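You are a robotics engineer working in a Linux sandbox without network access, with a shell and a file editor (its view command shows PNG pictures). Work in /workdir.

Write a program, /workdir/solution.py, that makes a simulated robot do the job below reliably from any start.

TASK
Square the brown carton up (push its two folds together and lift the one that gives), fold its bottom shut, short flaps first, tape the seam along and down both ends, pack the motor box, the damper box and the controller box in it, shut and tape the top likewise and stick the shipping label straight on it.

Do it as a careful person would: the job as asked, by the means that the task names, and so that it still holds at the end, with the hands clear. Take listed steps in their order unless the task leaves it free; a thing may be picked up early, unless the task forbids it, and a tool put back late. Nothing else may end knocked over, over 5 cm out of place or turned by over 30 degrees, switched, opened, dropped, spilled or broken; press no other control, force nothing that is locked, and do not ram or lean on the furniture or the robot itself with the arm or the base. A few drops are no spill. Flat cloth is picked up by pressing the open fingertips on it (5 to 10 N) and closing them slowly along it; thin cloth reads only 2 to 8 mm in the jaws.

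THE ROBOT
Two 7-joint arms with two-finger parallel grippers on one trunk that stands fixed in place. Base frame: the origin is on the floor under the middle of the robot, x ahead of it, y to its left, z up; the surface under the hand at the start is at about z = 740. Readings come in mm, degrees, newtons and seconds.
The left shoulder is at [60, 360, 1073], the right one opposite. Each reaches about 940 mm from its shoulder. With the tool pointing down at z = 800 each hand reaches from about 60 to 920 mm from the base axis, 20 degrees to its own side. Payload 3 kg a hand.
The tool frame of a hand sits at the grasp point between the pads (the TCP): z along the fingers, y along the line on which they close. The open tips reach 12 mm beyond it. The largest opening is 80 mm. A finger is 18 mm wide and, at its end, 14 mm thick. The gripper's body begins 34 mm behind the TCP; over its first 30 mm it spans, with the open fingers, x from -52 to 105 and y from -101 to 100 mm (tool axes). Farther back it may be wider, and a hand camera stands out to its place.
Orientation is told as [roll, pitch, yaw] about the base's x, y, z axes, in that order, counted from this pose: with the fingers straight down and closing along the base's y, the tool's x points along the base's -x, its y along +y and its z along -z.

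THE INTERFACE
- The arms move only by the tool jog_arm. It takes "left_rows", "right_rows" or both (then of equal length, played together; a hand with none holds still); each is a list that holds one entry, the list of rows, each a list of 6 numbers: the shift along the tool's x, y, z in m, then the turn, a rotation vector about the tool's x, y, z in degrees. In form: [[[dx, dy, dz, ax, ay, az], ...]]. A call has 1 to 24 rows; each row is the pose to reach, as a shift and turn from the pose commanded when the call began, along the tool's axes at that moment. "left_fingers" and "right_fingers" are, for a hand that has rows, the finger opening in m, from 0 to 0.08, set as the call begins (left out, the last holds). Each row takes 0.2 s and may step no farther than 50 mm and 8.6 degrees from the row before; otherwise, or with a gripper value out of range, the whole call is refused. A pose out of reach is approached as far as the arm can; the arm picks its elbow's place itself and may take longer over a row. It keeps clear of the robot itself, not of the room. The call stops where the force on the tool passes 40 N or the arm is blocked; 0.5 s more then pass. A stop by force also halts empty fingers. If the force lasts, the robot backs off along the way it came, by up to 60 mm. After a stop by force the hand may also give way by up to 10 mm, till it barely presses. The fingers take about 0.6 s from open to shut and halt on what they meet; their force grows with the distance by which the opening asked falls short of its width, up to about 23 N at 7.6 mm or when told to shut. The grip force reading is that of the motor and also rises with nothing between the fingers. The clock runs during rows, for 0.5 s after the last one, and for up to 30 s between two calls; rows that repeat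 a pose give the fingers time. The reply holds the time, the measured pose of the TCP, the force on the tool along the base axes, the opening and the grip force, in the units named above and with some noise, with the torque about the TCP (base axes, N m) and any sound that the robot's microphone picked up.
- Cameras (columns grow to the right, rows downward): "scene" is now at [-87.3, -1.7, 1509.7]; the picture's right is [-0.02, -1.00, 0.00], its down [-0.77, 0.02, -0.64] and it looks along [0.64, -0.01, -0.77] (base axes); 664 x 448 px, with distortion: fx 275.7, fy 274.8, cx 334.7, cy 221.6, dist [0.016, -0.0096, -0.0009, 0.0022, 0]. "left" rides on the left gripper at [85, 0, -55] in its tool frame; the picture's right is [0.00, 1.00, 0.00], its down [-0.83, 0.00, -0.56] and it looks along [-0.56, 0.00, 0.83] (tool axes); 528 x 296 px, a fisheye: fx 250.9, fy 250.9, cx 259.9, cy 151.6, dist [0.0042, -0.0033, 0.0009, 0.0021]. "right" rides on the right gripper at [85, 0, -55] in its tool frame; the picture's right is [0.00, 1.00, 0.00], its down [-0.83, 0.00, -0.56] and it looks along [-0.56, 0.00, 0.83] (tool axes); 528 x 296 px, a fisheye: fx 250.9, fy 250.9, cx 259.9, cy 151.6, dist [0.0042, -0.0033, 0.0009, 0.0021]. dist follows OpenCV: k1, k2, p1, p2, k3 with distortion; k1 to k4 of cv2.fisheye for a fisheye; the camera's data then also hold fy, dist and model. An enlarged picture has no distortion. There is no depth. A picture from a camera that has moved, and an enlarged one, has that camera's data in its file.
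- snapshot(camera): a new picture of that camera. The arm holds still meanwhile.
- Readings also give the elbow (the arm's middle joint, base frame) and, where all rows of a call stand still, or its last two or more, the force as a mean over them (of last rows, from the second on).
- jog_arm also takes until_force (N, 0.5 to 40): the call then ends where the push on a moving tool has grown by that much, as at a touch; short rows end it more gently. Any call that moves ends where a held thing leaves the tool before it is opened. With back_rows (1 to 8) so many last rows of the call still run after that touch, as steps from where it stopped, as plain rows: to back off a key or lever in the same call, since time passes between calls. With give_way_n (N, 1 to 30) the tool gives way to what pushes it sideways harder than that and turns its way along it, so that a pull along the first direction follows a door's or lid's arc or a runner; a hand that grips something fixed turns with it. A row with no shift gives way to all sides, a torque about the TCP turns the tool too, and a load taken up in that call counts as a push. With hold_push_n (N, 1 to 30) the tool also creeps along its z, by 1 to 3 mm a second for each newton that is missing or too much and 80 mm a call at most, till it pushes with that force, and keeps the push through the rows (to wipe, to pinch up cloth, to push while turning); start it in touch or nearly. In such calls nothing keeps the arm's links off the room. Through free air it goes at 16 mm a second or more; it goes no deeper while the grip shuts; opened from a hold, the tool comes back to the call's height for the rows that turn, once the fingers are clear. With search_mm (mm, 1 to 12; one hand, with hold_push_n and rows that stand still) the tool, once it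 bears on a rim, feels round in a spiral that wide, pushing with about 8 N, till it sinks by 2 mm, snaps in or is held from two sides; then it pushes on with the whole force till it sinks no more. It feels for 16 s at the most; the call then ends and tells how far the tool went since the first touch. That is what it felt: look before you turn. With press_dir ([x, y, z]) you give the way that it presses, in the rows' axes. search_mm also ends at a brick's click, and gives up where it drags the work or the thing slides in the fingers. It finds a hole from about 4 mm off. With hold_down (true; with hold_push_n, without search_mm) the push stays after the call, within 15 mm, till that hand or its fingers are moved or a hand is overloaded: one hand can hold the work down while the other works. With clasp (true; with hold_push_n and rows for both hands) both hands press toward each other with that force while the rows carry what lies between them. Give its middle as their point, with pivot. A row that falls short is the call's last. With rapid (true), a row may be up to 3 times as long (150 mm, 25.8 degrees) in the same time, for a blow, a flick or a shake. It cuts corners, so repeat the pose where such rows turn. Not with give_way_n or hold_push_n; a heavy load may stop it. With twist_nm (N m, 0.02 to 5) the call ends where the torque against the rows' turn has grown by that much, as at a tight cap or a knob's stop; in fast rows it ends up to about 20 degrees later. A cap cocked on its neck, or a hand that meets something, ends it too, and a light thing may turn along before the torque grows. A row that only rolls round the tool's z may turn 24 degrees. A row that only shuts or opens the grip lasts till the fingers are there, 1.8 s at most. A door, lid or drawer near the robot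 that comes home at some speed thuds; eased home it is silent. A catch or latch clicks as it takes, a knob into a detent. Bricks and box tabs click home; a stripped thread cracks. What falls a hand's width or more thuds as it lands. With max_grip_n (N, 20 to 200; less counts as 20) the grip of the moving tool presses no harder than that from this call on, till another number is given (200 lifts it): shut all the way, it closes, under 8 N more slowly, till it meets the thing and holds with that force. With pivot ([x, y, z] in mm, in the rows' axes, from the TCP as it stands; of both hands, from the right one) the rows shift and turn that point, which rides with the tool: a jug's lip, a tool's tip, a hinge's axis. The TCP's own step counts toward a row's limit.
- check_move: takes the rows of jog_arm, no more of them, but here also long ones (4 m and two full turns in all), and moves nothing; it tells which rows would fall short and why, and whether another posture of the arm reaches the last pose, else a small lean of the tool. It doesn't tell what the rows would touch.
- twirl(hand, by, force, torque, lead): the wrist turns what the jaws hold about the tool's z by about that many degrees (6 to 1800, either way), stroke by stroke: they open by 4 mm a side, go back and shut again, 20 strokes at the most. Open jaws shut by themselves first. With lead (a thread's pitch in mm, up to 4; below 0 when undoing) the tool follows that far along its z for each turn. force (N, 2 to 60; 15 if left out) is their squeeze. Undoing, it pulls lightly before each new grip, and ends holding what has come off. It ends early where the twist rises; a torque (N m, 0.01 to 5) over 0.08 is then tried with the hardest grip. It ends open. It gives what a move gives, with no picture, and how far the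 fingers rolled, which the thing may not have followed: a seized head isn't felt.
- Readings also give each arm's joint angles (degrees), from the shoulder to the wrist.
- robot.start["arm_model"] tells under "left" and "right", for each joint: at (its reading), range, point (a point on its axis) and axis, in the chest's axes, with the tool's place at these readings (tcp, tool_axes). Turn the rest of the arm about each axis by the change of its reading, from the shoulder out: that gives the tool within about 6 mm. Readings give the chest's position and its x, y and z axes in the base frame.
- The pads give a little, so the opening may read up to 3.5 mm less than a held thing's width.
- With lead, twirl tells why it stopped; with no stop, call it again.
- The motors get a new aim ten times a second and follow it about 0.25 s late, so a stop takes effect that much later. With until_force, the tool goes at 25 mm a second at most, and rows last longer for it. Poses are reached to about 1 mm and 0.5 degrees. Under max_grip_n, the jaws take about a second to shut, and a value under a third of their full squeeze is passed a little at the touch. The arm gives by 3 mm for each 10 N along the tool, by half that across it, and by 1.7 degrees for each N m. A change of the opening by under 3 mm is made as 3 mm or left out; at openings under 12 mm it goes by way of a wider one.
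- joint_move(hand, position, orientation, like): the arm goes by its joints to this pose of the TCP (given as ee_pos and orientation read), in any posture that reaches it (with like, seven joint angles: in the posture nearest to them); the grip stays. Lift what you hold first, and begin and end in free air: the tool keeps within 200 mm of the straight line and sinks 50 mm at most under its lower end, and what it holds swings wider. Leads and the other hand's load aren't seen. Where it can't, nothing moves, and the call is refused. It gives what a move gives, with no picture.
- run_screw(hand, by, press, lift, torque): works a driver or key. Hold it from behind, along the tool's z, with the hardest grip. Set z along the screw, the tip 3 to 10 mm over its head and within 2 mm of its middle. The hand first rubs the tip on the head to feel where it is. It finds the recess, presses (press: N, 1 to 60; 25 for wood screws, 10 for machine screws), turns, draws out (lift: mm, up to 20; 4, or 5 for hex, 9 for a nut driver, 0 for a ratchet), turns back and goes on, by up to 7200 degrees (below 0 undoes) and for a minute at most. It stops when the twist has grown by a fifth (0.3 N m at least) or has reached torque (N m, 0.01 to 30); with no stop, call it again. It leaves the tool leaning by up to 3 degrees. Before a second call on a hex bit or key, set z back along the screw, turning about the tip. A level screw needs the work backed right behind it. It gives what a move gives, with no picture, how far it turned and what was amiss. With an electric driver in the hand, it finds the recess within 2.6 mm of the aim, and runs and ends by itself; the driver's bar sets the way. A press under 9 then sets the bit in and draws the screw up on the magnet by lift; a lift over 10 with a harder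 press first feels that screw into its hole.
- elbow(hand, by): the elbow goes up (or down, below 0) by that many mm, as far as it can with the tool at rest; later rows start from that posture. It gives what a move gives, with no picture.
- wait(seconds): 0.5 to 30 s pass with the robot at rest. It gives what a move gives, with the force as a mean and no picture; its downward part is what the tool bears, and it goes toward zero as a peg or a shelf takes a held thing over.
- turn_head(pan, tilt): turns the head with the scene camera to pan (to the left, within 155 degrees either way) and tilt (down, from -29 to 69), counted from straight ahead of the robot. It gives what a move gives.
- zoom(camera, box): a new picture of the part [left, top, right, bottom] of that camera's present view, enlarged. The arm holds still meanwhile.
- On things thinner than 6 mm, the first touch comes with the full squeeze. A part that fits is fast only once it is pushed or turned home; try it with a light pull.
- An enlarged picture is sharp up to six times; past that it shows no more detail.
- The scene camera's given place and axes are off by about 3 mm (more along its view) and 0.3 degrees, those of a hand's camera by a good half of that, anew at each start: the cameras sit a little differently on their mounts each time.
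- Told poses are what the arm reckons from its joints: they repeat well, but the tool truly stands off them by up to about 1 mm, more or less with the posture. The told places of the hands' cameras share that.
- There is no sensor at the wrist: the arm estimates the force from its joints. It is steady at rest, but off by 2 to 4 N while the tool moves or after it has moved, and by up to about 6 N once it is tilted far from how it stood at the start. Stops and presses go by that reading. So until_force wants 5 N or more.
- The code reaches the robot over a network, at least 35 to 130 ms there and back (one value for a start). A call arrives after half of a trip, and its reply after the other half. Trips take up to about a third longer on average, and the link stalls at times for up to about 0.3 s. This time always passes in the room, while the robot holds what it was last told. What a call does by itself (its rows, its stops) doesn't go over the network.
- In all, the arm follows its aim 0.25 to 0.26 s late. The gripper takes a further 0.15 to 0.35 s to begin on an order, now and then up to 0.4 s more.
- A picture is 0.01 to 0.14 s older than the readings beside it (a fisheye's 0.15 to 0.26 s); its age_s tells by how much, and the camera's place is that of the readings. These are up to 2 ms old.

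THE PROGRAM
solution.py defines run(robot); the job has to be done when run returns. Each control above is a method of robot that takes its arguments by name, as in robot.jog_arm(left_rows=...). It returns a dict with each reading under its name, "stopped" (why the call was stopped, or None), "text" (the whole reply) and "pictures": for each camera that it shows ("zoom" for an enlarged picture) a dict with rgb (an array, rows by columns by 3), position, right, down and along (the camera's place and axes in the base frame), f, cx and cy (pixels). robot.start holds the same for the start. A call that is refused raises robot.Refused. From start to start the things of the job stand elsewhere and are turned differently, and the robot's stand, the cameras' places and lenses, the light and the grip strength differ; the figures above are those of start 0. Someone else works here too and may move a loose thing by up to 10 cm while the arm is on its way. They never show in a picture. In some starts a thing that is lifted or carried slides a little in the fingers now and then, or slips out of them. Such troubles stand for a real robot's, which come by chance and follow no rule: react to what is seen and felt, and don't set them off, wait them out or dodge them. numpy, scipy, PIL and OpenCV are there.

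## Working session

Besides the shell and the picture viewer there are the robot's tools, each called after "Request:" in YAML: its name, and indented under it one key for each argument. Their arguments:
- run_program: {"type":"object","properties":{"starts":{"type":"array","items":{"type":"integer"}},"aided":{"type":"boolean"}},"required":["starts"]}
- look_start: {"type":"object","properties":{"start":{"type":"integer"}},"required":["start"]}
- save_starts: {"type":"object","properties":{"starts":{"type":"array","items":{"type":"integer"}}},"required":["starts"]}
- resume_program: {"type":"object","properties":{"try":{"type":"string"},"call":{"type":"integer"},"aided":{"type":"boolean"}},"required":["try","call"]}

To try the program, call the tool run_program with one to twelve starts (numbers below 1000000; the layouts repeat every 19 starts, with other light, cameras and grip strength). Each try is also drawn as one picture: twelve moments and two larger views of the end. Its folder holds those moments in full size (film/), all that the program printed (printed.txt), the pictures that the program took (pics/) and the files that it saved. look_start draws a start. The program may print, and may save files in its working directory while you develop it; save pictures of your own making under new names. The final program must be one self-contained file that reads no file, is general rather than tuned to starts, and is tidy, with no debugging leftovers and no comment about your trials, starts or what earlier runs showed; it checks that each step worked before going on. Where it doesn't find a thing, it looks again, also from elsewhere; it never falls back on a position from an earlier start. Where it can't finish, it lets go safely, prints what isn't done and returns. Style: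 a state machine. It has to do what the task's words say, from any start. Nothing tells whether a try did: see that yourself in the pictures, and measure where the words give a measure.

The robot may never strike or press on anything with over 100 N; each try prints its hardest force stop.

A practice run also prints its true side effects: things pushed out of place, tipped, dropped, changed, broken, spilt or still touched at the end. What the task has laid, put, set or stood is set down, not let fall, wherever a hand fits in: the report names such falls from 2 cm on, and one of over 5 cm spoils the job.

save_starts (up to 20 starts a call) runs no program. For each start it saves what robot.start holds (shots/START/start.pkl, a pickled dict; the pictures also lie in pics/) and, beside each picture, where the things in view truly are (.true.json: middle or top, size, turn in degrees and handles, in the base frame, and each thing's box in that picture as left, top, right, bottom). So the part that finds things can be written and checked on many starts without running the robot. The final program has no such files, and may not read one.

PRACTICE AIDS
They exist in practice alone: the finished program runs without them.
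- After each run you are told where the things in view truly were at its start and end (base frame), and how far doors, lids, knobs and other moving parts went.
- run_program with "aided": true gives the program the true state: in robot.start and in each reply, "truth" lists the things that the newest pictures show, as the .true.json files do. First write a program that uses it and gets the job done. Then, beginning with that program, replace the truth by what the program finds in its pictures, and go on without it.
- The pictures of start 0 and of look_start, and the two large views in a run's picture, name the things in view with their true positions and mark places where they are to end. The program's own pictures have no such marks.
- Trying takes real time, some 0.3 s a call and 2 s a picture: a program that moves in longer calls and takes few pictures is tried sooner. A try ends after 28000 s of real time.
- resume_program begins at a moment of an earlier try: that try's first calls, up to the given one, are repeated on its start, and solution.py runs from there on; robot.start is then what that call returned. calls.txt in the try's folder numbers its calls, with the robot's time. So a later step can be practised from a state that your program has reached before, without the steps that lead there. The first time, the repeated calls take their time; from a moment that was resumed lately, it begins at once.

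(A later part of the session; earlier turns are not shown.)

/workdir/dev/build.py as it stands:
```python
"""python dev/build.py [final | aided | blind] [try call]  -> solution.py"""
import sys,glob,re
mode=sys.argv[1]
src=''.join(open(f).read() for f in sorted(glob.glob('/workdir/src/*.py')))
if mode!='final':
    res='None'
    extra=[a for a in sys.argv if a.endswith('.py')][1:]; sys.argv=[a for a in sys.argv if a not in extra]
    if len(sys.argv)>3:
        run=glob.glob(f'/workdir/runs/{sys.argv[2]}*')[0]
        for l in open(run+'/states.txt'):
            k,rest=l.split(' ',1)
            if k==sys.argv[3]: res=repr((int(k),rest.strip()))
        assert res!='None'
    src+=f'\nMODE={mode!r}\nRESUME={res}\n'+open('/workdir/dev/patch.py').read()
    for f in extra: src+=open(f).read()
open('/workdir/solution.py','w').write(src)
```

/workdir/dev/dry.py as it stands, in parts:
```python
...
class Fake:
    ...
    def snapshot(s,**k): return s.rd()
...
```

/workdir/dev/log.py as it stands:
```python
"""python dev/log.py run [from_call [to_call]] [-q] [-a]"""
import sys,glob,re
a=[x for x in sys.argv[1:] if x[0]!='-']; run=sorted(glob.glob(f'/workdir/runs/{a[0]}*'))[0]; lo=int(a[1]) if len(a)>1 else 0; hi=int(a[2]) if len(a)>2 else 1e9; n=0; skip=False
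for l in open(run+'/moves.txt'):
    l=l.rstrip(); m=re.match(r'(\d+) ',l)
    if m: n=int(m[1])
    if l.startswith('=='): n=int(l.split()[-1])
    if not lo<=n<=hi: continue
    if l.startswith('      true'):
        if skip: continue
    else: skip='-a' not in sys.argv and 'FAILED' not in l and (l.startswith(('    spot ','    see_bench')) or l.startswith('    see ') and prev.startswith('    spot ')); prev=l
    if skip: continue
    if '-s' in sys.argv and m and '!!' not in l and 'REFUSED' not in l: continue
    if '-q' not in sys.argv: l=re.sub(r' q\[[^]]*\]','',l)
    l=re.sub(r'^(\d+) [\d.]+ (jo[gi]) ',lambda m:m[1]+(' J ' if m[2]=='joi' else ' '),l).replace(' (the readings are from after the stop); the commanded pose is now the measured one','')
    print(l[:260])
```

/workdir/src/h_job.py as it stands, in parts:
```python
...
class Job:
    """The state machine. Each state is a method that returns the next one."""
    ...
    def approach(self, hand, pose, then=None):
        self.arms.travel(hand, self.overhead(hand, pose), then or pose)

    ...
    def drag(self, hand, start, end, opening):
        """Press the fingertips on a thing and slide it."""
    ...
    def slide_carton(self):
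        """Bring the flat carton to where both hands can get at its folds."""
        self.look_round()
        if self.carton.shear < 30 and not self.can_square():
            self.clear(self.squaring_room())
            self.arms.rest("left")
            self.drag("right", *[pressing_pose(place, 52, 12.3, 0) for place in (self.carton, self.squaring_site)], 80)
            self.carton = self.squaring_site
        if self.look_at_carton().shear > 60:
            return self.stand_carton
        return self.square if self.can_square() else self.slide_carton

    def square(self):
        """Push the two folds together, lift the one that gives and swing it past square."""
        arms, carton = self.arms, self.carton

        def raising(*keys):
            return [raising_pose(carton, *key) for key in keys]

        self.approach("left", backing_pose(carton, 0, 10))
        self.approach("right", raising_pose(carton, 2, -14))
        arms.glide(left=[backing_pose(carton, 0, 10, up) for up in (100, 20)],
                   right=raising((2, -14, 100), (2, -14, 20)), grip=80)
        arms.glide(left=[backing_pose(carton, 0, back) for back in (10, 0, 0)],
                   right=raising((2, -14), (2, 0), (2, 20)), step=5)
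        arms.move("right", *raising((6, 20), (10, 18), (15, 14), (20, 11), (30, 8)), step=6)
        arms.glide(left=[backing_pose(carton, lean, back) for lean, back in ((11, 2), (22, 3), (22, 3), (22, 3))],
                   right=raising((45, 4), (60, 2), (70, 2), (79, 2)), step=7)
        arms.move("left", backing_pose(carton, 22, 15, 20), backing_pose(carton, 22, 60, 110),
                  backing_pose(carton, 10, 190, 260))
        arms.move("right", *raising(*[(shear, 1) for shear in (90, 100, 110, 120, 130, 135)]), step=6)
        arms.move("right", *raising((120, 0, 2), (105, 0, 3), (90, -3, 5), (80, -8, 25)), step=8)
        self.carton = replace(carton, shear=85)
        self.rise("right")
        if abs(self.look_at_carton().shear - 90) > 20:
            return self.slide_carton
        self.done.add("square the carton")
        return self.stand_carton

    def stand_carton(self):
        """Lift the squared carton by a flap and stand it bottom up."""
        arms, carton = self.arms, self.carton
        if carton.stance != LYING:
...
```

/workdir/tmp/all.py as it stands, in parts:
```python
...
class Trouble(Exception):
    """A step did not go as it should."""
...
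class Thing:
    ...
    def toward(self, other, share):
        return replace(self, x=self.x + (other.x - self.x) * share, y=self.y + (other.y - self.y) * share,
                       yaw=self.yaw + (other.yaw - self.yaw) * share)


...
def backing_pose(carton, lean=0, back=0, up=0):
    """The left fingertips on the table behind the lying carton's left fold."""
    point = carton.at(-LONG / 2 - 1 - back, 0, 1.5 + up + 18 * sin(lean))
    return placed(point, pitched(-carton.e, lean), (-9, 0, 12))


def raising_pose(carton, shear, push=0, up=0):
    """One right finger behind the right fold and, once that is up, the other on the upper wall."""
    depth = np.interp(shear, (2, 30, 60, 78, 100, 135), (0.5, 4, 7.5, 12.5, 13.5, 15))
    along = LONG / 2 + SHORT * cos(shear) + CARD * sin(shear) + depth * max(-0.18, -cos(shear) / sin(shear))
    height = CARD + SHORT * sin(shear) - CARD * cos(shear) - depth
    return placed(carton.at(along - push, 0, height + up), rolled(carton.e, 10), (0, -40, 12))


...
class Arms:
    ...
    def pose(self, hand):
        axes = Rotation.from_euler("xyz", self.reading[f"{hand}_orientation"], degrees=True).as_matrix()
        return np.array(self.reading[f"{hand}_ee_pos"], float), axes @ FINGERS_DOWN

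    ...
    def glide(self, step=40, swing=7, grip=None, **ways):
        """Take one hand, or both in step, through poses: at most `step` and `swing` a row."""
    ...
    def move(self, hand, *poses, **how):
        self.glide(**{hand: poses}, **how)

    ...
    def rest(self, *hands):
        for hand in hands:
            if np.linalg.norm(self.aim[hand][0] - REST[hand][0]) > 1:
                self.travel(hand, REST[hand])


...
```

View /workdir/tmp/a.png

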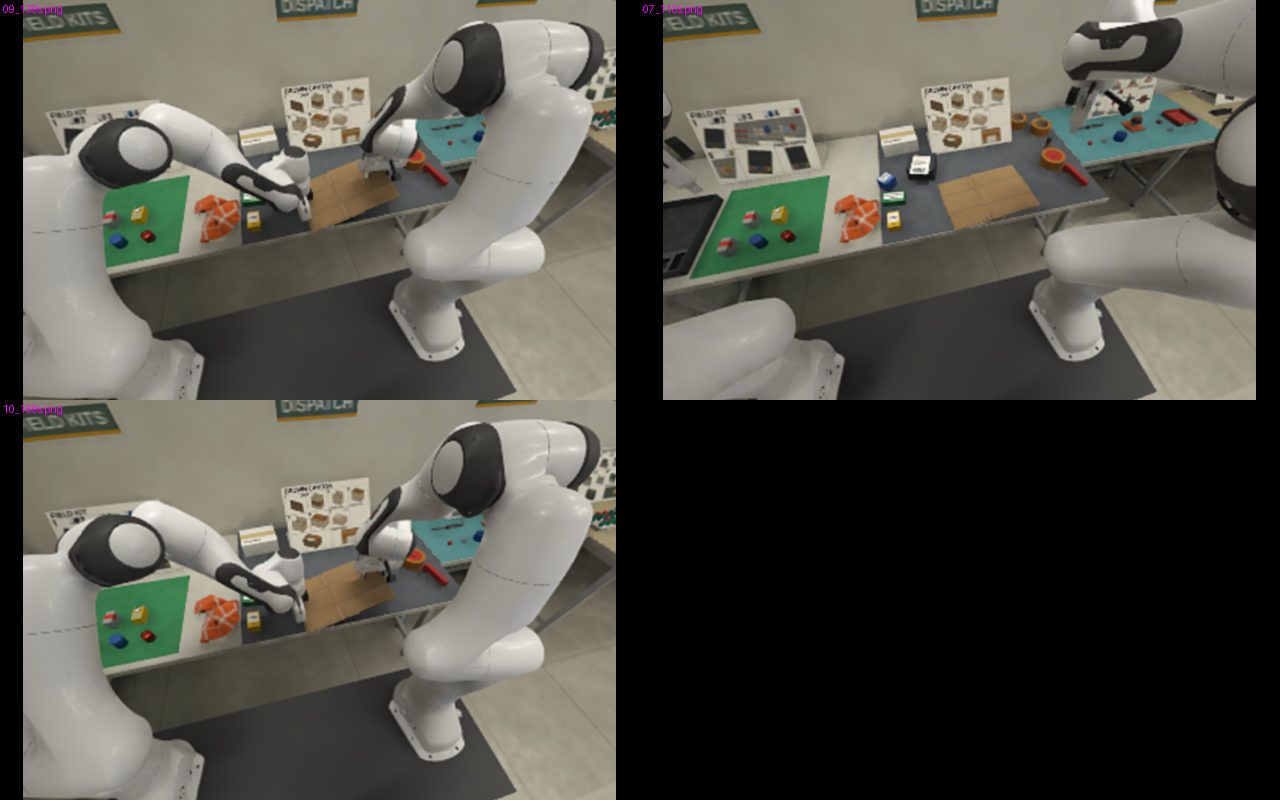

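```bash
cd /workdir && for r in 007 008 009 016; do echo "--- $r"; cut -c1-260 runs/${r}_start5/printed.txt | head -32; done; for r in 010_start1 012_start17 013_start7 014_start7 015_start7; do echo $r; sed -n '/^def run/,$p' runs/${r}/solution.py | head -5 | cut -c1-150; done
```

```text
--- 007
 t 3.2 | l [592.7, -134.6, 890.7] [0.1, 0.0, -85.4] F[-0.3, 1.0, -0.5] w50.0 | r [629.5, -544.7, 890.2] [0.0, 0.0, -85.2] F[-0.9, 0.9, -0.1] w50.0 
 t 4.9 | l [593.5, -134.6, 753.7] [0.1, 0.0, -85.2] F[-0.5, 0.6, 0.1] w50.0 | r [628.9, -544.6, 753.7] [0.0, -0.1, -85.0] F[-1.2, -0.3, 1.4] w50.0 
 t 5.8 | l [594.0, -144.6, 753.2] [0.1, 0.0, -85.1] F[-0.1, 1.5, 0.2] w50.0 | r [628.1, -538.4, 753.7] [0.0, -0.1, -85.0] F[-1.6, -1.1, -0.1] w50.0 
 t 7.3 | l [594.2, -142.2, 752.9] [0.0, 0.2, -85.3] F[-1.4, 6.1, 1.6] w50.2 | r [627.8, -528.5, 754.6] [0.1, -0.3, -85.3] F[-0.3, -8.5, -0.5] w50.0 
2 t 8.3 | l [594.2, -142.0, 752.9] [0.0, 0.2, -85.2] F[-1.4, 6.6, 1.7] w50.2 | r [628.2, -528.0, 759.2] [0.1, -0.3, -85.2] F[0.0, -7.4, -1.2] w50.0 
   STATE C[606.0, -260.0, 743.0] yaw-85.0 tilt1; back bottom flap=0.0; back top flap=0.0; back wall=178.0; front bottom flap=0.0; front top flap=0.0; left bottom flap=0.0; left top flap=0.0; left wall=2.0
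5 t 9.4 | l [594.4, -141.8, 752.7] [0.1, 0.2, -85.3] F[-1.1, 7.0, 1.5] w50.0 | r [627.4, -528.0, 766.8] [0.1, -0.3, -85.3] F[1.0, -6.2, -0.5] w50.0 
   STATE C[606.0, -260.0, 745.0] yaw-85.0 tilt2; back bottom flap=0.0; back top flap=0.0; back wall=178.0; front bottom flap=0.0; front top flap=0.0; left bottom flap=0.0; left top flap=0.0; left wall=2.0
10 t 10.6 | l [594.8, -141.6, 752.6] [0.1, 0.2, -85.2] F[-0.7, 7.4, 1.2] w50.0 | r [627.5, -526.7, 779.7] [0.1, -0.3, -85.3] F[2.4, -6.8, -1.2] w50.0 
   STATE C[606.0, -260.0, 749.0] yaw-85.0 tilt4; back bottom flap=0.0; back top flap=0.0; back wall=178.0; front bottom flap=0.0; front top flap=0.0; left bottom flap=0.0; left top flap=0.0; left wall=2.0
20 t 12.2 | l [595.2, -139.8, 752.5] [0.0, 0.4, -85.2] F[-1.0, 11.3, 1.7] w50.0 | r [627.3, -522.1, 806.0] [0.1, -0.4, -85.3] F[0.7, -13.0, -1.1] w50.0 
   STATE C[605.0, -258.0, 757.0] yaw-85.0 tilt8; back bottom flap=0.0; back top flap=0.0; back wall=178.0; front bottom flap=0.0; front top flap=0.0; left bottom flap=0.0; left top flap=0.0; left wall=2.0
30 t 13.9 | l [596.0, -137.7, 752.5] [0.0, 0.5, -85.2] F[-1.4, 15.7, 2.7] w50.0 | r [626.6, -515.4, 830.9] [0.1, -0.6, -85.3] F[2.4, -20.0, 2.7] w50.0 
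   STATE C[605.0, -254.0, 764.0] yaw-85.0 tilt12; back bottom flap=0.0; back top flap=0.0; back wall=178.0; front bottom flap=0.0; front top flap=0.0; left bottom flap=0.0; left top flap=0.0; left wall=2.0
45 t 15.9 | l [597.5, -132.5, 752.3] [0.0, 0.9, -85.2] F[-2.4, 27.4, 4.9] w50.0 | r [624.8, -501.1, 865.8] [0.1, -1.0, -85.4] F[3.2, -34.6, 11.1] w50.0 
   STATE C[604.0, -247.0, 775.0] yaw-85.0 tilt18; back bottom flap=0.0; back top flap=0.0; back wall=178.0; front bottom flap=0.0; front top flap=0.0; left bottom flap=0.0; left top flap=0.0; left wall=2.0
STOP stopped in row 3 (right hand): the force on the tool passed its limit at 44 N (the readings are from after the stop); the commanded pose is now the measured one
60 t 16.9 | l [597.6, -132.1, 753.0] [0.0, 1.1, -85.3] F[0.2, -0.7, -0.2] w50.0 | r [625.1, -497.4, 869.5] [0.0, -1.2, -85.2] F[1.3, 0.2, 1.7] w50.0 stopped in row 3 (right hand): the force on the tool passed its limit at 44 N (the readings are from after the 
   STATE C[604.0, -251.0, 743.0] yaw-85.0 tilt0; back bottom flap=0.3; back top flap=0.3; back wall=178.0; front bottom flap=-0.0; front top flap=-0.0; left bottom flap=0.1; left top flap=0.1; left wall=2.0
60 t 21.2 | l [597.9, -131.5, 752.7] [0.0, 1.0, -85.1] F[0.8, -1.1, 0.1] w50.0 | r [633.7, -593.6, 890.5] [0.1, -0.2, -85.3] F[-0.1, 1.2, -0.3] w50.0 
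   STATE C[604.0, -251.0, 742.0] yaw-85.0 tilt0; back top flap=0.3; back wall=178.0; front bottom flap=-0.0; front top flap=-0.0; left bottom flap=0.1; left top flap=0.1; left wall=2.0; right bottom flap=0.0
   STATE C[604.0, -251.0, 742.0] yaw-85.0 tilt0; back top flap=0.3; back wall=178.0; front bottom flap=-0.0; front top flap=-0.0; left bottom flap=0.1; left top flap=0.1; left wall=2.0; right bottom flap=0.0
--- 008
 t 3.2 | l [593.0, -134.2, 890.0] [-0.1, 0.2, -85.2] F[-0.2, 0.9, 0.0] w50.0 | r [629.2, -545.4, 890.9] [0.0, 0.0, -85.0] F[-1.0, 0.9, -0.3] w50.0 
 t 4.9 | l [593.4, -135.5, 754.4] [0.0, 0.1, -85.0] F[0.1, 0.5, 0.0] w50.0 | r [629.7, -545.4, 754.2] [-0.1, 0.0, -85.0] F[-1.4, -0.1, 1.4] w50.0 
 t 5.9 | l [593.4, -144.7, 753.2] [0.0, 0.2, -85.0] F[0.4, 1.2, 0.0] w50.0 | r [628.1, -538.3, 753.5] [0.0, 0.0, -85.0] F[-1.7, -1.3, 0.1] w50.0 
258 t 7.7 | l [594.4, -140.7, 753.3] [-0.1, 0.5, -85.2] F[-1.8, 8.2, 2.7] w50.2 | r [627.7, -526.8, 754.9] [0.0, -0.3, -85.3] F[-0.2, -13.9, -0.5] w50.0 
     ([605.0, -259.0, 742.0], -85.0, 0) (178.0, [627.0, -518.0, 749.0]) 2.0
252 t 8.9 | l [595.8, -137.7, 752.4] [0.0, 0.8, -85.2] F[-0.8, 14.6, 2.4] w50.0 | r [627.3, -523.8, 755.4] [0.1, -0.4, -85.4] F[1.0, -19.0, 0.0] w50.0 
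     ([605.0, -256.0, 742.0], -85.0, 0) (178.0, [626.0, -515.0, 750.0]) 2.0
246 t 10.2 | l [596.6, -134.7, 752.4] [0.0, 1.0, -85.2] F[-2.6, 21.3, 4.5] w50.0 | r [626.2, -520.8, 754.9] [0.1, -0.6, -85.4] F[2.1, -25.3, 1.3] w50.0 
     ([604.0, -253.0, 742.0], -85.0, 0) (177.9, [625.0, -512.0, 749.0]) 2.1
241 t 11.2 | l [597.5, -132.8, 752.3] [0.0, 1.2, -85.2] F[-2.9, 25.1, 4.5] w50.0 | r [625.4, -519.0, 755.8] [0.1, -0.7, -85.4] F[1.6, -31.3, 1.3] w50.0 
     ([603.0, -251.0, 742.0], -85.0, 0) (177.5, [625.0, -510.0, 750.0]) 2.5
237 t 12.2 | l [598.0, -130.9, 752.6] [0.0, 1.3, -85.2] F[-2.9, 29.0, 5.9] w50.0 | r [625.6, -517.1, 756.0] [0.1, -0.9, -85.4] F[2.1, -36.0, 1.0] w50.0 
     ([603.0, -249.0, 742.0], -85.0, 0) (177.5, [625.0, -508.0, 750.0]) 2.5
15 t 13.1 | l [598.1, -130.8, 752.6] [0.0, 1.3, -85.2] F[-2.7, 29.0, 5.8] w50.0 | r [625.5, -517.0, 757.4] [0.1, -0.8, -85.4] F[2.3, -32.9, -0.1] w50.0 
     ([603.0, -249.0, 742.0], -85.0, 0) (177.0, [624.0, -508.0, 752.0]) 3.0
17 t 13.9 | l [598.1, -130.8, 752.6] [0.0, 1.3, -85.2] F[-2.8, 29.1, 6.2] w50.0 | r [625.2, -516.8, 759.7] [0.1, -0.8, -85.4] F[2.2, -32.5, 0.2] w50.0 
     ([603.0, -249.0, 742.0], -85.0, 0) (176.2, [624.0, -508.0, 754.0]) 3.8
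20 t 14.7 | l [598.0, -130.8, 752.6] [0.0, 1.3, -85.2] F[-2.8, 28.9, 5.8] w50.0 | r [625.4, -516.7, 762.9] [0.1, -0.8, -85.4] F[1.6, -31.6, 0.8] w50.0 
     ([603.0, -249.0, 742.0], -85.0, 0) (174.8, [625.0, -508.0, 757.0]) 5.2
24 t 15.8 | l [598.0, -130.8, 752.5] [0.0, 1.3, -85.2] F[-2.8, 28.9, 6.1] w50.0 | r [625.5, -516.1, 766.9] [0.1, -0.8, -85.3] F[2.8, -31.5, 1.4] w50.0 
     ([603.0, -249.0, 742.0], -85.0, 0) (173.2, [625.0, -507.0, 761.0]) 6.8
30 t 16.8 | l [598.0, -130.9, 752.5] [0.0, 1.3, -85.2] F[-2.7, 29.0, 6.1] w50.0 | r [625.4, -515.2, 773.7] [0.1, -0.8, -85.4] F[4.0, -28.4, 1.7] w50.0 
     ([603.0, -250.0, 742.0], -85.0, 0) (170.7, [624.0, -507.0, 768.0]) 9.3
 t 20.1 | l [593.8, -144.8, 753.3] [0.0, 0.2, -85.0] F[1.0, 1.2, 0.2] w50.0 | r [629.1, -542.9, 753.8] [-0.1, 0.1, -85.0] F[-0.3, 2.0, -1.0] w50.0 
     ([603.0, -263.0, 742.0], -85.0, 0) (178.0, [627.0, -522.0, 749.0]) 2.0
STOP stopped in row 17 (right hand): the force on the tool passed its limit at 40 N (the readings are from after the stop); the commanded pose is now the measured one
 t 25.9 | l [593.3, -135.3, 989.8] [0.0, 0.2, -85.0] F[0.4, -1.9, -0.2] w50.0 | r [511.2, -526.4, 778.3] [20.4, 72.0, -147.3] F[-0.6, -0.5, -0.3] w50.0 stopped in row 17 (right hand): the force on the tool passed its limit at 40 N (the readings are from after 
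--- 009
 t 3.2 | l [593.2, -134.1, 890.8] [-0.1, 0.2, -85.2] F[-0.6, 0.5, -0.6] w50.0 | r [629.1, -545.2, 891.0] [0.0, 0.0, -85.2] F[-0.9, 0.8, -0.1] w50.0 
 t 4.9 | l [593.7, -134.7, 753.5] [-0.1, 0.1, -85.0] F[-0.5, 0.1, 0.6] w50.0 | r [629.0, -545.0, 753.6] [0.0, 0.0, -85.0] F[-1.3, -0.1, 1.6] w50.0 
 t 5.8 | l [594.3, -144.0, 753.8] [-0.1, 0.2, -84.9] F[0.2, 1.3, -0.5] w50.0 | r [628.5, -538.8, 753.5] [0.0, -0.1, -85.0] F[-1.6, -1.1, 0.1] w50.0 
 t 7.9 | l [598.0, -132.2, 752.3] [0.0, 1.2, -85.2] F[-2.1, 26.2, 5.1] w50.0 | r [625.4, -518.3, 755.6] [0.1, -0.9, -85.4] F[1.3, -32.8, 0.2] w50.0 
6 t 9.1 | l [598.1, -131.9, 752.3] [0.0, 1.2, -85.2] F[-2.2, 26.7, 4.8] w50.0 | r [625.7, -517.4, 766.8] [0.1, -0.9, -85.3] F[2.5, -28.4, 1.4] w50.0 
     ([604.0, -251.0, 742.0], -85.0, 0) (173.5, [625.0, -509.0, 761.0]) 6.5
10 t 10.1 | l [597.5, -133.1, 752.3] [0.0, 1.1, -85.1] F[-1.7, 25.0, 4.7] w50.0 | r [626.0, -517.2, 777.4] [0.3, -0.8, -85.3] F[1.7, -23.2, 1.8] w50.0 
     ([604.0, -252.0, 742.0], -85.0, 0) (169.4, [625.0, -508.0, 771.0]) 10.6
15 t 11.3 | l [596.2, -137.1, 752.3] [0.0, 0.8, -85.0] F[-0.6, 17.1, 3.1] w50.0 | r [626.3, -518.8, 789.7] [0.3, -0.6, -85.2] F[0.6, -15.4, 0.9] w50.0 
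     ([604.0, -256.0, 742.0], -85.0, 0) (164.5, [625.0, -509.0, 784.0]) 15.5
20 t 12.6 | l [595.6, -138.8, 752.6] [0.0, 0.6, -85.0] F[0.3, 12.9, 2.9] w50.0 | r [626.1, -516.9, 802.7] [0.3, -0.4, -85.1] F[0.2, -12.8, 0.8] w50.0 
     ([604.0, -258.0, 742.0], -85.0, 0) (159.4, [625.0, -507.0, 796.0]) 20.6
30 t 14.2 | l [595.5, -139.7, 752.4] [0.0, 0.6, -84.9] F[0.7, 10.0, 1.4] w50.0 | r [626.7, -508.1, 825.5] [0.2, -0.3, -85.0] F[1.5, -9.5, 2.2] w50.0 
     ([604.0, -259.0, 742.0], -85.0, 0) (149.7, [625.0, -498.0, 819.0]) 30.3
45 t 16.2 | l [595.4, -139.9, 752.4] [0.0, 0.5, -84.9] F[1.1, 9.4, 1.3] w50.0 | r [624.3, -485.4, 857.3] [0.1, -0.2, -85.0] F[1.1, -6.4, 5.3] w50.0 
     ([604.0, -260.0, 742.0], -85.0, 0) (134.4, [623.0, -474.0, 851.0]) 45.6
0.42261826174069944
 t 17.8 | l [593.4, -143.3, 758.8] [1.0, -23.3, -87.3] F[0.5, -4.9, 2.9] w50.0 | r [624.2, -485.3, 856.9] [0.1, -0.1, -85.0] F[0.4, -5.9, 6.2] w50.0 
     ([604.0, -267.0, 747.0], -85.0, 3) (128.1, [622.0, -474.0, 857.0]) 51.9
60 t 19.5 | l [593.5, -143.8, 759.1] [1.1, -23.7, -87.1] F[0.5, -5.7, 3.0] w50.0 | r [620.7, -453.5, 878.4] [0.0, -0.1, -85.0] F[1.0, -3.3, -0.2] w50.0 
     ([604.0, -268.0, 748.0], -85.0, 3) (112.8, [618.0, -441.0, 879.0]) 67.2
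70 t 20.9 | l [593.7, -144.2, 759.2] [1.2, -24.0, -87.1] F[-0.1, -5.1, 3.2] w50.0 | r [618.9, -430.8, 889.8] [0.0, -0.1, -85.0] F[0.3, -3.3, 0.0] w50.0 
     ([604.0, -268.0, 749.0], -85.0, 3) (103.3, [616.0, -418.0, 890.0]) 76.7
78 t 22.3 | l [593.1, -143.9, 760.0] [1.2, -24.8, -87.7] F[-2.9, -2.7, 5.6] w50.0 | r [617.5, -413.5, 896.1] [0.0, -0.1, -85.1] F[0.9, -7.3, 0.9] w50.0 
     ([604.0, -276.0, 743.0], -85.0, 1) (96.9, [614.0, -401.0, 896.0]) 83.1
70 t 23.7 | l [593.7, -144.7, 759.7] [1.1, -24.3, -87.0] F[-0.2, -6.2, 5.0] w50.0 | r [619.4, -430.6, 889.8] [0.0, 0.0, -85.0] F[0.4, 0.3, -0.5] w50.0 
     ([604.0, -270.0, 743.0], -85.0, 1) (106.0, [617.0, -419.0, 890.0]) 74.0
60 t 25.2 | l [593.7, -144.6, 759.6] [1.1, -24.2, -86.9] F[-0.1, -5.7, 4.7] w50.0 | r [621.1, -454.9, 878.7] [0.0, 0.0, -85.0] F[0.4, 2.3, 1.4] w50.0 
     ([603.0, -268.0, 743.0], -85.0, 0) (116.4, [618.0, -443.0, 880.0]) 63.6
50 t 26.6 | l [593.6, -144.6, 759.7] [1.1, -24.2, -86.9] F[-0.9, -5.7, 5.4] w50.0 | r [623.3, -476.3, 863.4] [0.0, 0.0, -85.0] F[1.2, 0.5, 0.7] w50.0 
     ([603.0, -266.0, 742.0], -85.0, 0) (126.5, [621.0, -464.0, 864.0]) 53.5
40 t 28.0 | l [593.7, -144.7, 759.7] [1.1, -24.3, -86.9] F[-0.5, -6.2, 4.8] w50.0 | r [624.3, -494.5, 845.1] [0.0, 0.0, -85.0] F[0.1, -0.1, 1.0] w50.0 
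--- 016
touch FL [1.1, 1.3, 1.1] FR [-2.4, -5.0, 10.1] C[605, -264, 742] yaw-85 tilt0 bBf=0 btf=0 bw=178 fBf=0 ftf=0 lBf=0 ltf=0 lw=2
push FL [-2.7, 22.1, 4.7] FR [1.1, -29.9, 0.4] C[604, -252, 743] yaw-85 tilt0 bBf=0 btf=0 bw=178 fBf=0 ftf=0 lBf=0 ltf=0 lw=2
30 FL [0.1, 10.0, -0.2] FR [0.4, -8.2, -0.4] C[604, -259, 743] yaw-85 tilt0 bBf=0 btf=0 bw=151 fBf=0 ftf=0 lBf=0 ltf=0 lw=29 rBf=-0
60 FL [0.5, -3.2, 1.8] FR [1.4, -8.5, 7.1] C[602, -263, 747] yaw-85 tilt3 bBf=0 btf=0 bw=120 fBf=0 ftf=0 lBf=0 ltf=0 lw=60 rBf=-0 rw=60
78 FL [-3.7, 0.3, 3.9] FR [-2.7, -13.7, 17.4] C[602, -263, 748] yaw-84 tilt3 bBf=0 btf=0 bw=104 fBf=0 ftf=0 lBf=0 ltf=0 lw=76 rBf=-0 rw=76
STOP stopped in row 3 (left hand): the force on the tool passed its limit at 40 N (the readings are from after the stop); the commanded pose is now the measured one
left away FL [-0.7, 0.5, 0.4] FR [0.6, 0.4, 2.0] C[597, -232, 742] yaw-85 tilt0 bBf=0 btf=0 bw=157 fBf=0 ftf=0 lBf=0 ltf=0 lw=23 rBf=-0
NOTE ['stops so far: 1, the hardest at 40 N']
90 FL [-1.8, -2.2, 0.3] FR [0.4, -1.7, 0.0] C[597, -232, 742] yaw-85 tilt0 bBf=0 btf=0 bw=157 fBf=0 ftf=0 lBf=0 ltf=0 lw=23 rBf=-0
NOTE ['stops so far: 1, the hardest at 40 N']
110 FL [-1.8, -1.5, 1.5] FR [0.7, -0.5, 0.5] C[597, -232, 742] yaw-85 tilt0 bBf=0 btf=0 bw=157 fBf=0 ftf=0 lBf=0 ltf=0 lw=23 rBf=-0
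NOTE ['stops so far: 1, the hardest at 40 N']
130 FL [-1.2, -1.2, 0.9] FR [-0.4, 0.5, 1.2] C[597, -232, 742] yaw-85 tilt0 bBf=0 btf=0 bw=157 fBf=0 ftf=0 lBf=0 ltf=0 lw=23 rBf=-0
NOTE ['stops so far: 1, the hardest at 40 N']
140 FL [-1.4, -1.2, 1.2] FR [0.5, -0.4, 1.1] C[597, -232, 742] yaw-85 tilt0 bBf=0 btf=0 bw=157 fBf=0 ftf=0 lBf=0 ltf=0 lw=23 rBf=-0
NOTE ['stops so far: 1, the hardest at 40 N']
100 FL [-1.5, -1.1, 1.7] FR [-0.7, 2.5, 0.8] C[597, -232, 742] yaw-85 tilt0 bBf=0 btf=0 bw=157 fBf=0 ftf=0 lBf=0 ltf=0 lw=23 rBf=-0
NOTE ['stops so far: 1, the hardest at 40 N']
rel FL [-1.0, -1.8, 1.5] FR [-1.2, 1.1, -0.9] C[597, -232, 742] yaw-85 tilt0 bBf=0 btf=0 bw=157 fBf=0 ftf=0 lBf=0 ltf=0 lw=23 rBf=-0
later FL [-1.2, -1.3, 1.7] FR [-1.3, 1.2, -0.9] C[597, -232, 742] yaw-85 tilt0 bBf=0 btf=0 bw=157 fBf=0 ftf=0 lBf=0 ltf=0 lw=23 rBf=-0
010_start1
def run(robot):
    b=Bot(robot)
    g=thing(robot.start,'red tape gun'); print(g)
    G=np.array(g['centre']); a=np.radians(g['yaw']); gx=np.array([np.cos(a),np.sin(a),0]); gy=np.cross(Z,gx)
    def P(x,y,z): return G+x*gx+y*gy+z*Z
012_start17
def run(robot):
    b=Bot(robot)
    g=thing(robot.start,'red tape gun'); print(g)
    G=np.array(g['centre']); a=np.radians(g['yaw']); gx=np.array([np.cos(a),np.sin(a),0]); gy=np.cross(Z,gx)
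    def P(x,y,z): return G+x*gx+y*gy+z*Z
013_start7
def run(robot):
    b=Bot(robot)
    g=thing(robot.start,'red tape gun'); print(g)
    G=np.array(g['centre']); a=np.radians(g['yaw']); gx=np.array([np.cos(a),np.sin(a),0]); gy=np.cross(Z,gx)
    def P(x,y,z): return G+x*gx+y*gy+z*Z
014_start7
def run(robot):
    b=Bot(robot)
    print(robot.start.keys(), robot.start['pictures'].keys())
    b.r=robot.wait(seconds=0.5); b.cmd={h:b.pose(h) for h in ('left','right')}
    b.move(left=([520,-60,880],None))
015_start7
def run(robot):
    b=Bot(robot)
    b.move(left=([520,0,900],None))
    b.move(left=b.look('left',np.array([520,20,880.]),[540,-230,770],Y)); b.show()
    k=0
```

```bash
cd /workdir && python - <<'E'
p=open('src/h_job.py').read()
old=p[p.index("        arms.glide(left=[backing_pose(carton, 0, back) for back in (10, 0, 0)],"):p.index("        arms.glide(left=[backing_pose(carton, lean, back) for lean, back in ((11, 2)")]
new='''        arms.glide(left=[backing_pose(carton, 0, back) for back in (10, 0, 0)],
                   right=raising((2, -14), (2, 0), (2, 16)), step=5)
        push = 16
        for force in (31, 36):
            for _ in range(3):
                push += np.clip(force - arms.force("right") @ carton.e, -5, 12)
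                arms.move("right", *raising((2, push)), step=2.5)
                if arms.force("right") @ carton.e > force - 2:
                    break
            slack = push - force
            arms.move("right", *raising((6, push), (10, push - 3), (15, slack + 20), (20, slack + 15),
                                        (30, slack + 10)), step=5)
            if arms.force("right") @ carton.e < 17:
                break
            arms.move("right", *raising((15, slack + 20), (2, slack + 25)), step=8)
            push = slack + 25
        else:
            raise Trouble("neither fold gives")
'''
p=p.replace(old,new)
p=p.replace("""for place in (self.carton, self.squaring_site)], 80)""","""for place in (self.carton, beyond)], 80)""").replace("""            self.arms.rest("left")
            self.drag("right",""","""            beyond = self.carton.toward(self.squaring_site, 1.15)
            self.drag("right",""")
open('src/h_job.py','w').write(p)
E
python dev/build.py aided 064 75
```

```text
(no output)
```

Request:
resume_program:
  try: "064_start5"
  call: 75
  aided: true

```text
start 5: the program ran to its end; ended at 189 s after 35 calls; force stops 2, the hardest at 40 N; side effects: none; picture: runs/065_start5/film.png
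truly, at the start (base frame, mm): brown carton middle [605.0, -264.0, 742.0], turned -85.0 degrees; motor box middle [489.0, -48.0, 765.0], turned 121.0 degrees; brown carton inside top [561.0, -268.0, 818.0], turned -85.0 degrees; damper box middle [478.0, 47.0, 757.0], turned 40.0 degrees; controller box middle [583.0, 98.0, 755.0], turned 84.0 degrees; shipping label middle [697.0, -33.0, 815.0], turned -106.0 degrees; brown carton back bottom flap middle [529.0, -421.0, 751.0], turned to 0.0 degrees (shut 90.0, open 0.0); brown carton back wall middle [618.0, -414.0, 751.0], turned to 178.0 degrees (shut 90.0, open 0.0); brown carton front bottom flap middle [517.0, -272.0, 742.0], turned to 0.0 degrees (shut 90.0, open 0.0); landing cloth middle [545.0, 239.0, 760.0], its own corners [[571.0, 339.0, 741.0], [606.0, 260.0, 756.0], [576.0, 188.0, 782.0], [428.0, 276.0, 741.0]], 23% lying open; brown carton left bottom flap middle [518.0, -236.0, 748.0], turned to 0.0 degrees (shut 90.0, open 0.0); brown carton back top flap middle [706.0, -406.0, 751.0], turned to 0.0 degrees (shut 90.0, open 0.0); brown carton left wall middle [603.0, -229.0, 748.0], turned to 2.0 degrees (shut 90.0, open 0.0); brown carton front top flap middle [694.0, -257.0, 742.0], turned to 0.0 degrees (shut 90.0, open 0.0); label feeder middle [723.0, -40.0, 777.0], turned -106.0 degrees; brown carton left top flap middle [687.0, -222.0, 748.0], turned to 0.0 degrees (shut 90.0, open 0.0)
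truly, at the end (base frame, mm): brown carton middle [503.0, -166.0, 742.0], turned -84.0 degrees; motor box middle [679.0, 120.0, 765.0], turned 135.0 degrees; brown carton inside top [458.0, -171.0, 818.0], turned -84.0 degrees; damper box middle [468.0, 105.0, 757.0], turned 90.0 degrees; controller box middle [583.0, 98.0, 755.0], turned 84.0 degrees; shipping label middle [697.0, -33.0, 815.0], turned -106.0 degrees; spare motor middle [495.0, 480.0, 763.0], turned -90.0 degrees; lens filter tin middle [495.0, 575.0, 761.0], turned -90.0 degrees; wind meter middle [600.0, 528.0, 760.0], turned -90.0 degrees; spare battery middle [495.0, 670.0, 762.0], turned -90.0 degrees; brown carton back bottom flap middle [429.0, -324.0, 751.0], turned to 0.4 degrees (shut 90.0, open 0.0); spare battery middle [600.0, 623.0, 762.0], turned -90.0 degrees; brown carton back wall middle [517.0, -316.0, 751.0], turned to 178.0 degrees (shut 90.0, open 0.0); red tape gun middle [603.0, -654.0, 769.0], turned 11.0 degrees
truly, parts that move: brown carton back bottom flap turns from 90 (shut) to 0 (open) degrees: 0 at the start, 0 to 0.5 on the way, 0.4 at the end; brown carton back wall turns from 90 (shut) to 0 (open) degrees: 178 at the start, 177.9 to 178 on the way, 178 at the end; brown carton front bottom flap turns from 90 (shut) to 0 (open) degrees: 0 at the start, 0 to 0.2 on the way, 0 at the end; brown carton left bottom flap turns from 90 (shut) to 0 (open) degrees: 0 at the start, 0 to 0.2 on the way, 0.2 at the end; brown carton back top flap turns from 90 (shut) to 0 (open) degrees: 0 at the start, 0 to 0 on the way, 0 at the end; brown carton left wall turns from 90 (shut) to 0 (open) degrees: 2 at the start, 2 to 2.1 on the way, 2 at the end; brown carton front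 top flap turns from 90 (shut) to 0 (open) degrees: 0 at the start, 0 to 0.3 on the way, 0.3 at the end; brown carton left top flap turns from 90 (shut) to 0 (open) degrees: 0 at the start, 0 to 0.1 on the way, 0.1 at the end
square: stopped in row 5 (right hand): the force on the tool passed its limit at 40 N (the readings are from after the stop); the commanded pose is now the measured one
square: stopped in row 5 (right hand): the force on the tool passed its limit at 40 N (the readings are from after the stop); the commanded pose is now the measured one
too much trouble 110
calls 110 real 39
```

```bash
cd /workdir && python dev/log.py 065 75 98
```

```text
== square 78
79 J square:1254 approach:1019 | l [497,-74,1012] F[0,-1,-1] w80
80 J square:1255 approach:1019 | r [529,-440,1021] F[0,1,0] w80
81 run:988 square:1256 | l [497,-75,774] F[0,-1,0] w80 | r [529,-440,783] F[1,1,0] w80
82 run:988 square:1258 | l [498,-79,754] F[-2,13,5] w80 | r [527,-418,765] F[2,-18,0] w80
83 run:988 square:1264 | r [527,-413,765] F[3,-33,0] w80
84 run:988 square:1268 | r [526,-408,833] F[3,-19,2] w80
85 run:988 square:1272 | r [527,-415,766] F[2,-26,1] w80
86 run:988 square:1264 | r [527,-411,766] F[-1,-4,-1] w80 !! stopped in row 5 (right hand): the force on the tool passed its limit at 40 N
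87 run:991 let_go:1053 | l [499,-72,754] F[-1,3,3] w80
88 let_go:1053 rise:1035 | l [500,-78,1012] F[-1,-1,0] w80
89 run:991 let_go:1053 | r [527,-411,766] F[-1,-1,0] w80
90 let_go:1053 rise:1035 | r [527,-412,1020] F[0,0,-1] w80
91 J run:991 let_go:1053 | l [429,500,1120] F[1,-1,0] w80
92 J run:991 let_go:1053 | r [430,-500,1120] F[1,0,0] w80
    spot_carton  C(504.8 -184.9 -85.0 lying 2.0 0 0 0 0) 0.3s
      true C(507.0 -189.0 -85.0 lying 2.0 0 0 0 0)
== square 96
97 J square:1254 approach:1019 | l [493,-56,1012] F[1,-1,0] w80
98 J square:1255 approach:1019 | r [525,-421,1021] F[-1,0,1] w80
```

```bash
cd /workdir && cat > dev/x_sq.py <<'E'

def square(self):
    arms, carton = self.arms, self.carton; T=self.robot.truth
    def raising(*keys): return [raising_pose(carton, *key) for key in keys]
    def ang():
        self.robot.snapshot(camera='right'); return 180-T['brown carton back wall']['now']
    self.approach("left", backing_pose(carton, 0, 10)); self.approach("right", raising_pose(carton, 2, -14))
    arms.glide(left=[backing_pose(carton, 0, 10, up) for up in (100, 20)], right=raising((2, -14, 100), (2, -14, 20)), grip=80)
    for lean,lz,rz in ((0,-2.5,0),(0,-2.5,-2),(0,-2.5,-4),(0,0,-2),(10,-5.6,0),(10,-5.6,-2),(10,-5.6,-4),(10,-3,-2),(20,-8.5,-2)):
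        arms.glide(left=[backing_pose(carton, lean, back, lz) for back in (10, 0, 0)], right=raising((2, -14, rz), (2, 0, rz), (2, 12, rz)), step=5)
        out=[]
        for push in (12,17,22,27):
            arms.move('right',*raising((2,push,rz),(5,push,rz)),step=4)
            out.append(f"{arms.force('right')@carton.e:.0f}N:{ang():.1f}")
            zz=arms.pose('left')[0][2]-arms.aim['left'][0][2],arms.pose('right')[0][2]-arms.aim['right'][0][2]
            arms.move('right',*raising((2,push,rz)),step=4)
            if arms.force('right')@carton.e>31: break
        print(lean,lz,rz,out,np.array(zz),arms.force('left'))
        arms.glide(left=[backing_pose(carton, lean, back, lz) for back in (0, 10)], right=raising((2, 0, rz),(2, -14, rz)), step=5)
    raise SystemExit
Job.square=square; MAX_TROUBLE=0
E
python dev/build.py aided 064 75 dev/x_sq.py
```

```text
(no output)
```

Request:
resume_program:
  try: "064_start5"
  call: 75
  aided: true

```text
start 5: the program ran to its end; ended at 145 s after 13 calls; force stops 1, the hardest at 40 N; side effects: none; picture: runs/066_start5/film.png
truly, at the start (base frame, mm): brown carton middle [605.0, -264.0, 742.0], turned -85.0 degrees; motor box middle [489.0, -48.0, 765.0], turned 121.0 degrees; brown carton inside top [561.0, -268.0, 818.0], turned -85.0 degrees; damper box middle [478.0, 47.0, 757.0], turned 40.0 degrees; controller box middle [583.0, 98.0, 755.0], turned 84.0 degrees; shipping label middle [697.0, -33.0, 815.0], turned -106.0 degrees; brown carton back bottom flap middle [529.0, -421.0, 751.0], turned to 0.0 degrees (shut 90.0, open 0.0); brown carton back wall middle [618.0, -414.0, 751.0], turned to 178.0 degrees (shut 90.0, open 0.0); brown carton front bottom flap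 middle [517.0, -272.0, 742.0], turned to 0.0 degrees (shut 90.0, open 0.0); landing cloth middle [545.0, 239.0, 760.0], its own corners [[571.0, 339.0, 741.0], [606.0, 260.0, 756.0], [576.0, 188.0, 782.0], [428.0, 276.0, 741.0]], 23% lying open; brown carton left bottom flap middle [518.0, -236.0, 748.0], turned to 0.0 degrees (shut 90.0, open 0.0); brown carton back top flap middle [706.0, -406.0, 751.0], turned to 0.0 degrees (shut 90.0, open 0.0); brown carton left wall middle [603.0, -229.0, 748.0], turned to 2.0 degrees (shut 90.0, open 0.0); brown carton front top flap middle [694.0, -257.0, 742.0], turned to 0.0 degrees (shut 90.0, open 0.0); label feeder middle [723.0, -40.0, 777.0], turned -106.0 degrees; brown carton left top flap middle [687.0, -222.0, 748.0], turned to 0.0 degrees (shut 90.0, open 0.0)
truly, at the end (base frame, mm): brown carton middle [508.0, -204.0, 742.0], turned -85.0 degrees; motor box middle [679.0, 120.0, 765.0], turned 135.0 degrees; brown carton inside top [464.0, -208.0, 818.0], turned -85.0 degrees; damper box middle [468.0, 105.0, 757.0], turned 90.0 degrees; controller box middle [583.0, 98.0, 755.0], turned 84.0 degrees; shipping label middle [697.0, -33.0, 815.0], turned -106.0 degrees; spare motor middle [495.0, 480.0, 763.0], turned -90.0 degrees; lens filter tin middle [495.0, 575.0, 761.0], turned -90.0 degrees; brown carton right bottom flap middle [440.0, -396.0, 744.0], turned to 0.0 degrees (shut 90.0, open 0.0); brown carton back bottom flap middle [433.0, -362.0, 751.0], turned to 0.4 degrees (shut 90.0, open 0.0); wind meter middle [600.0, 528.0, 760.0], turned -90.0 degrees; spare battery middle [495.0, 670.0, 762.0], turned -90.0 degrees; brown carton right wall middle [525.0, -389.0, 744.0], turned to 2.0 degrees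 (shut 90.0, open 0.0); brown carton back wall middle [522.0, -353.0, 751.0], turned to 178.0 degrees (shut 90.0, open 0.0); spare battery middle [600.0, 623.0, 762.0], turned -90.0 degrees; red tape gun middle [603.0, -654.0, 769.0], turned 11.0 degrees
truly, parts that move: brown carton back bottom flap turns from 90 (shut) to 0 (open) degrees: 0 at the start, 0 to 0.4 on the way, 0.4 at the end; brown carton back wall turns from 90 (shut) to 0 (open) degrees: 178 at the start, 178 to 178 on the way, 178 at the end; brown carton front bottom flap turns from 90 (shut) to 0 (open) degrees: 0 at the start, 0 to 0.2 on the way, 0.2 at the end; brown carton left bottom flap turns from 90 (shut) to 0 (open) degrees: 0 at the start, 0 to 0.2 on the way, 0.2 at the end; brown carton back top flap turns from 90 (shut) to 0 (open) degrees: 0 at the start, 0 to 0 on the way, 0 at the end; brown carton left wall turns from 90 (shut) to 0 (open) degrees: 2 at the start, 2 to 2 on the way, 2 at the end; brown carton front top flap turns from 90 (shut) to 0 (open) degrees: 0 at the start, 0 to 0.1 on the way, 0.1 at the end; brown carton left top flap turns from 90 (shut) to 0 (open) degrees: 0 at the start, 0 to 0 on the way, 0 at the end
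square: stopped in row 9 (left hand): the force on the tool passed its limit at 40 N (the readings are from after the stop); the commanded pose is now the measured one
too much trouble 88
calls 88 real 10
```

```bash
cd /workdir && python dev/log.py 066 75 98 -q; tail -12 runs/066_start5/calls.txt | cut -c1-300
```

```text
== square 78
79 J square:1686 approach:1019 | l [496,-75,1012] F[1,-1,0] w80 q[-2,23,52,107,-20,60,-27]
80 J square:1686 approach:1019 | r [529,-441,1021] F[0,1,0] w80 q[-14,-7,1,134,12,56,-24]
81 run:988 square:1687 | l [497,-75,773] F[1,-1,0] w80 q[11,46,34,108,-41,39,-14] | r [529,-440,784] F[0,0,2] w80 q[-17,23,6,138,19,23,-34]
82 run:988 square:1689 | l [497,-82,752] F[0,0,0] w80 q[13,49,32,106,-42,38,-14] | r [528,-431,764] F[1,1,1] w80 q[-16,26,7,138,20,20,-34] !! stopped in row 9 (left hand): the force on the tool passed its limit at 40 N
83 run:991 let_go:1053 | l [497,-81,752] F[0,0,-1] w80 q[13,49,32,106,-42,38,-14]
84 let_go:1053 rise:1035 | l [497,-80,1012] F[1,-1,0] w80 q[-1,24,51,106,-21,61,-26]
85 run:991 let_go:1053 | r [527,-431,764] F[0,1,1] w80 q[-16,26,7,138,20,20,-34]
86 let_go:1053 rise:1035 | r [527,-432,1021] F[0,0,0] w80 q[-15,-8,4,135,12,56,-24]
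87 J run:991 let_go:1053 | l [430,500,1120] F[2,-1,0] w80 q[-6,-30,-12,140,-6,69,-60]
88 J run:991 let_go:1053 | r [430,-500,1120] F[-1,0,0] w80 q[-6,-30,-13,140,-6,69,-60]
77 124.1 s snapshot
78 124.2 s snapshot
79 127.1 s joint_move
80 130.6 s joint_move
81 132.5 s jog_arm
82 134.7 s jog_arm
83 135.8 s jog_arm
84 137.8 s jog_arm
85 138.9 s jog_arm
86 140.9 s jog_arm
87 143.6 s joint_move
88 145.2 s joint_move
```

```bash
cd /workdir && python - <<'E'
p=open('dev/x_sq.py').read()
p=p.replace("((0,-2.5,0),(0,-2.5,-2),(0,-2.5,-4),(0,0,-2),(10,-5.6,0),(10,-5.6,-2),(10,-5.6,-4),(10,-3,-2),(20,-8.5,-2))","((0,0,-1.5),(0,0,-3),(0,0,2),(0,-0.8,0),(0,-0.8,-2),(5,-1,-2),(-5,3,-2),(0,1.5,-2))")
p=p.replace("        arms.glide(left=[backing_pose(carton, lean, back, lz) for back in (10, 0, 0)], right=raising((2, -14, rz), (2, 0, rz), (2, 12, rz)), step=5)","        arms.glide(left=[backing_pose(carton, lean, back, lz) for back in (10, 0, 0)], right=raising((2, -14, rz), (2, 0, rz), (2, 12, rz)), step=3)")
p=p.replace("step=4","step=2")
open('dev/x_sq.py','w').write(p)
E
python dev/build.py aided 064 75 dev/x_sq.py
```

```text
(no output)
```

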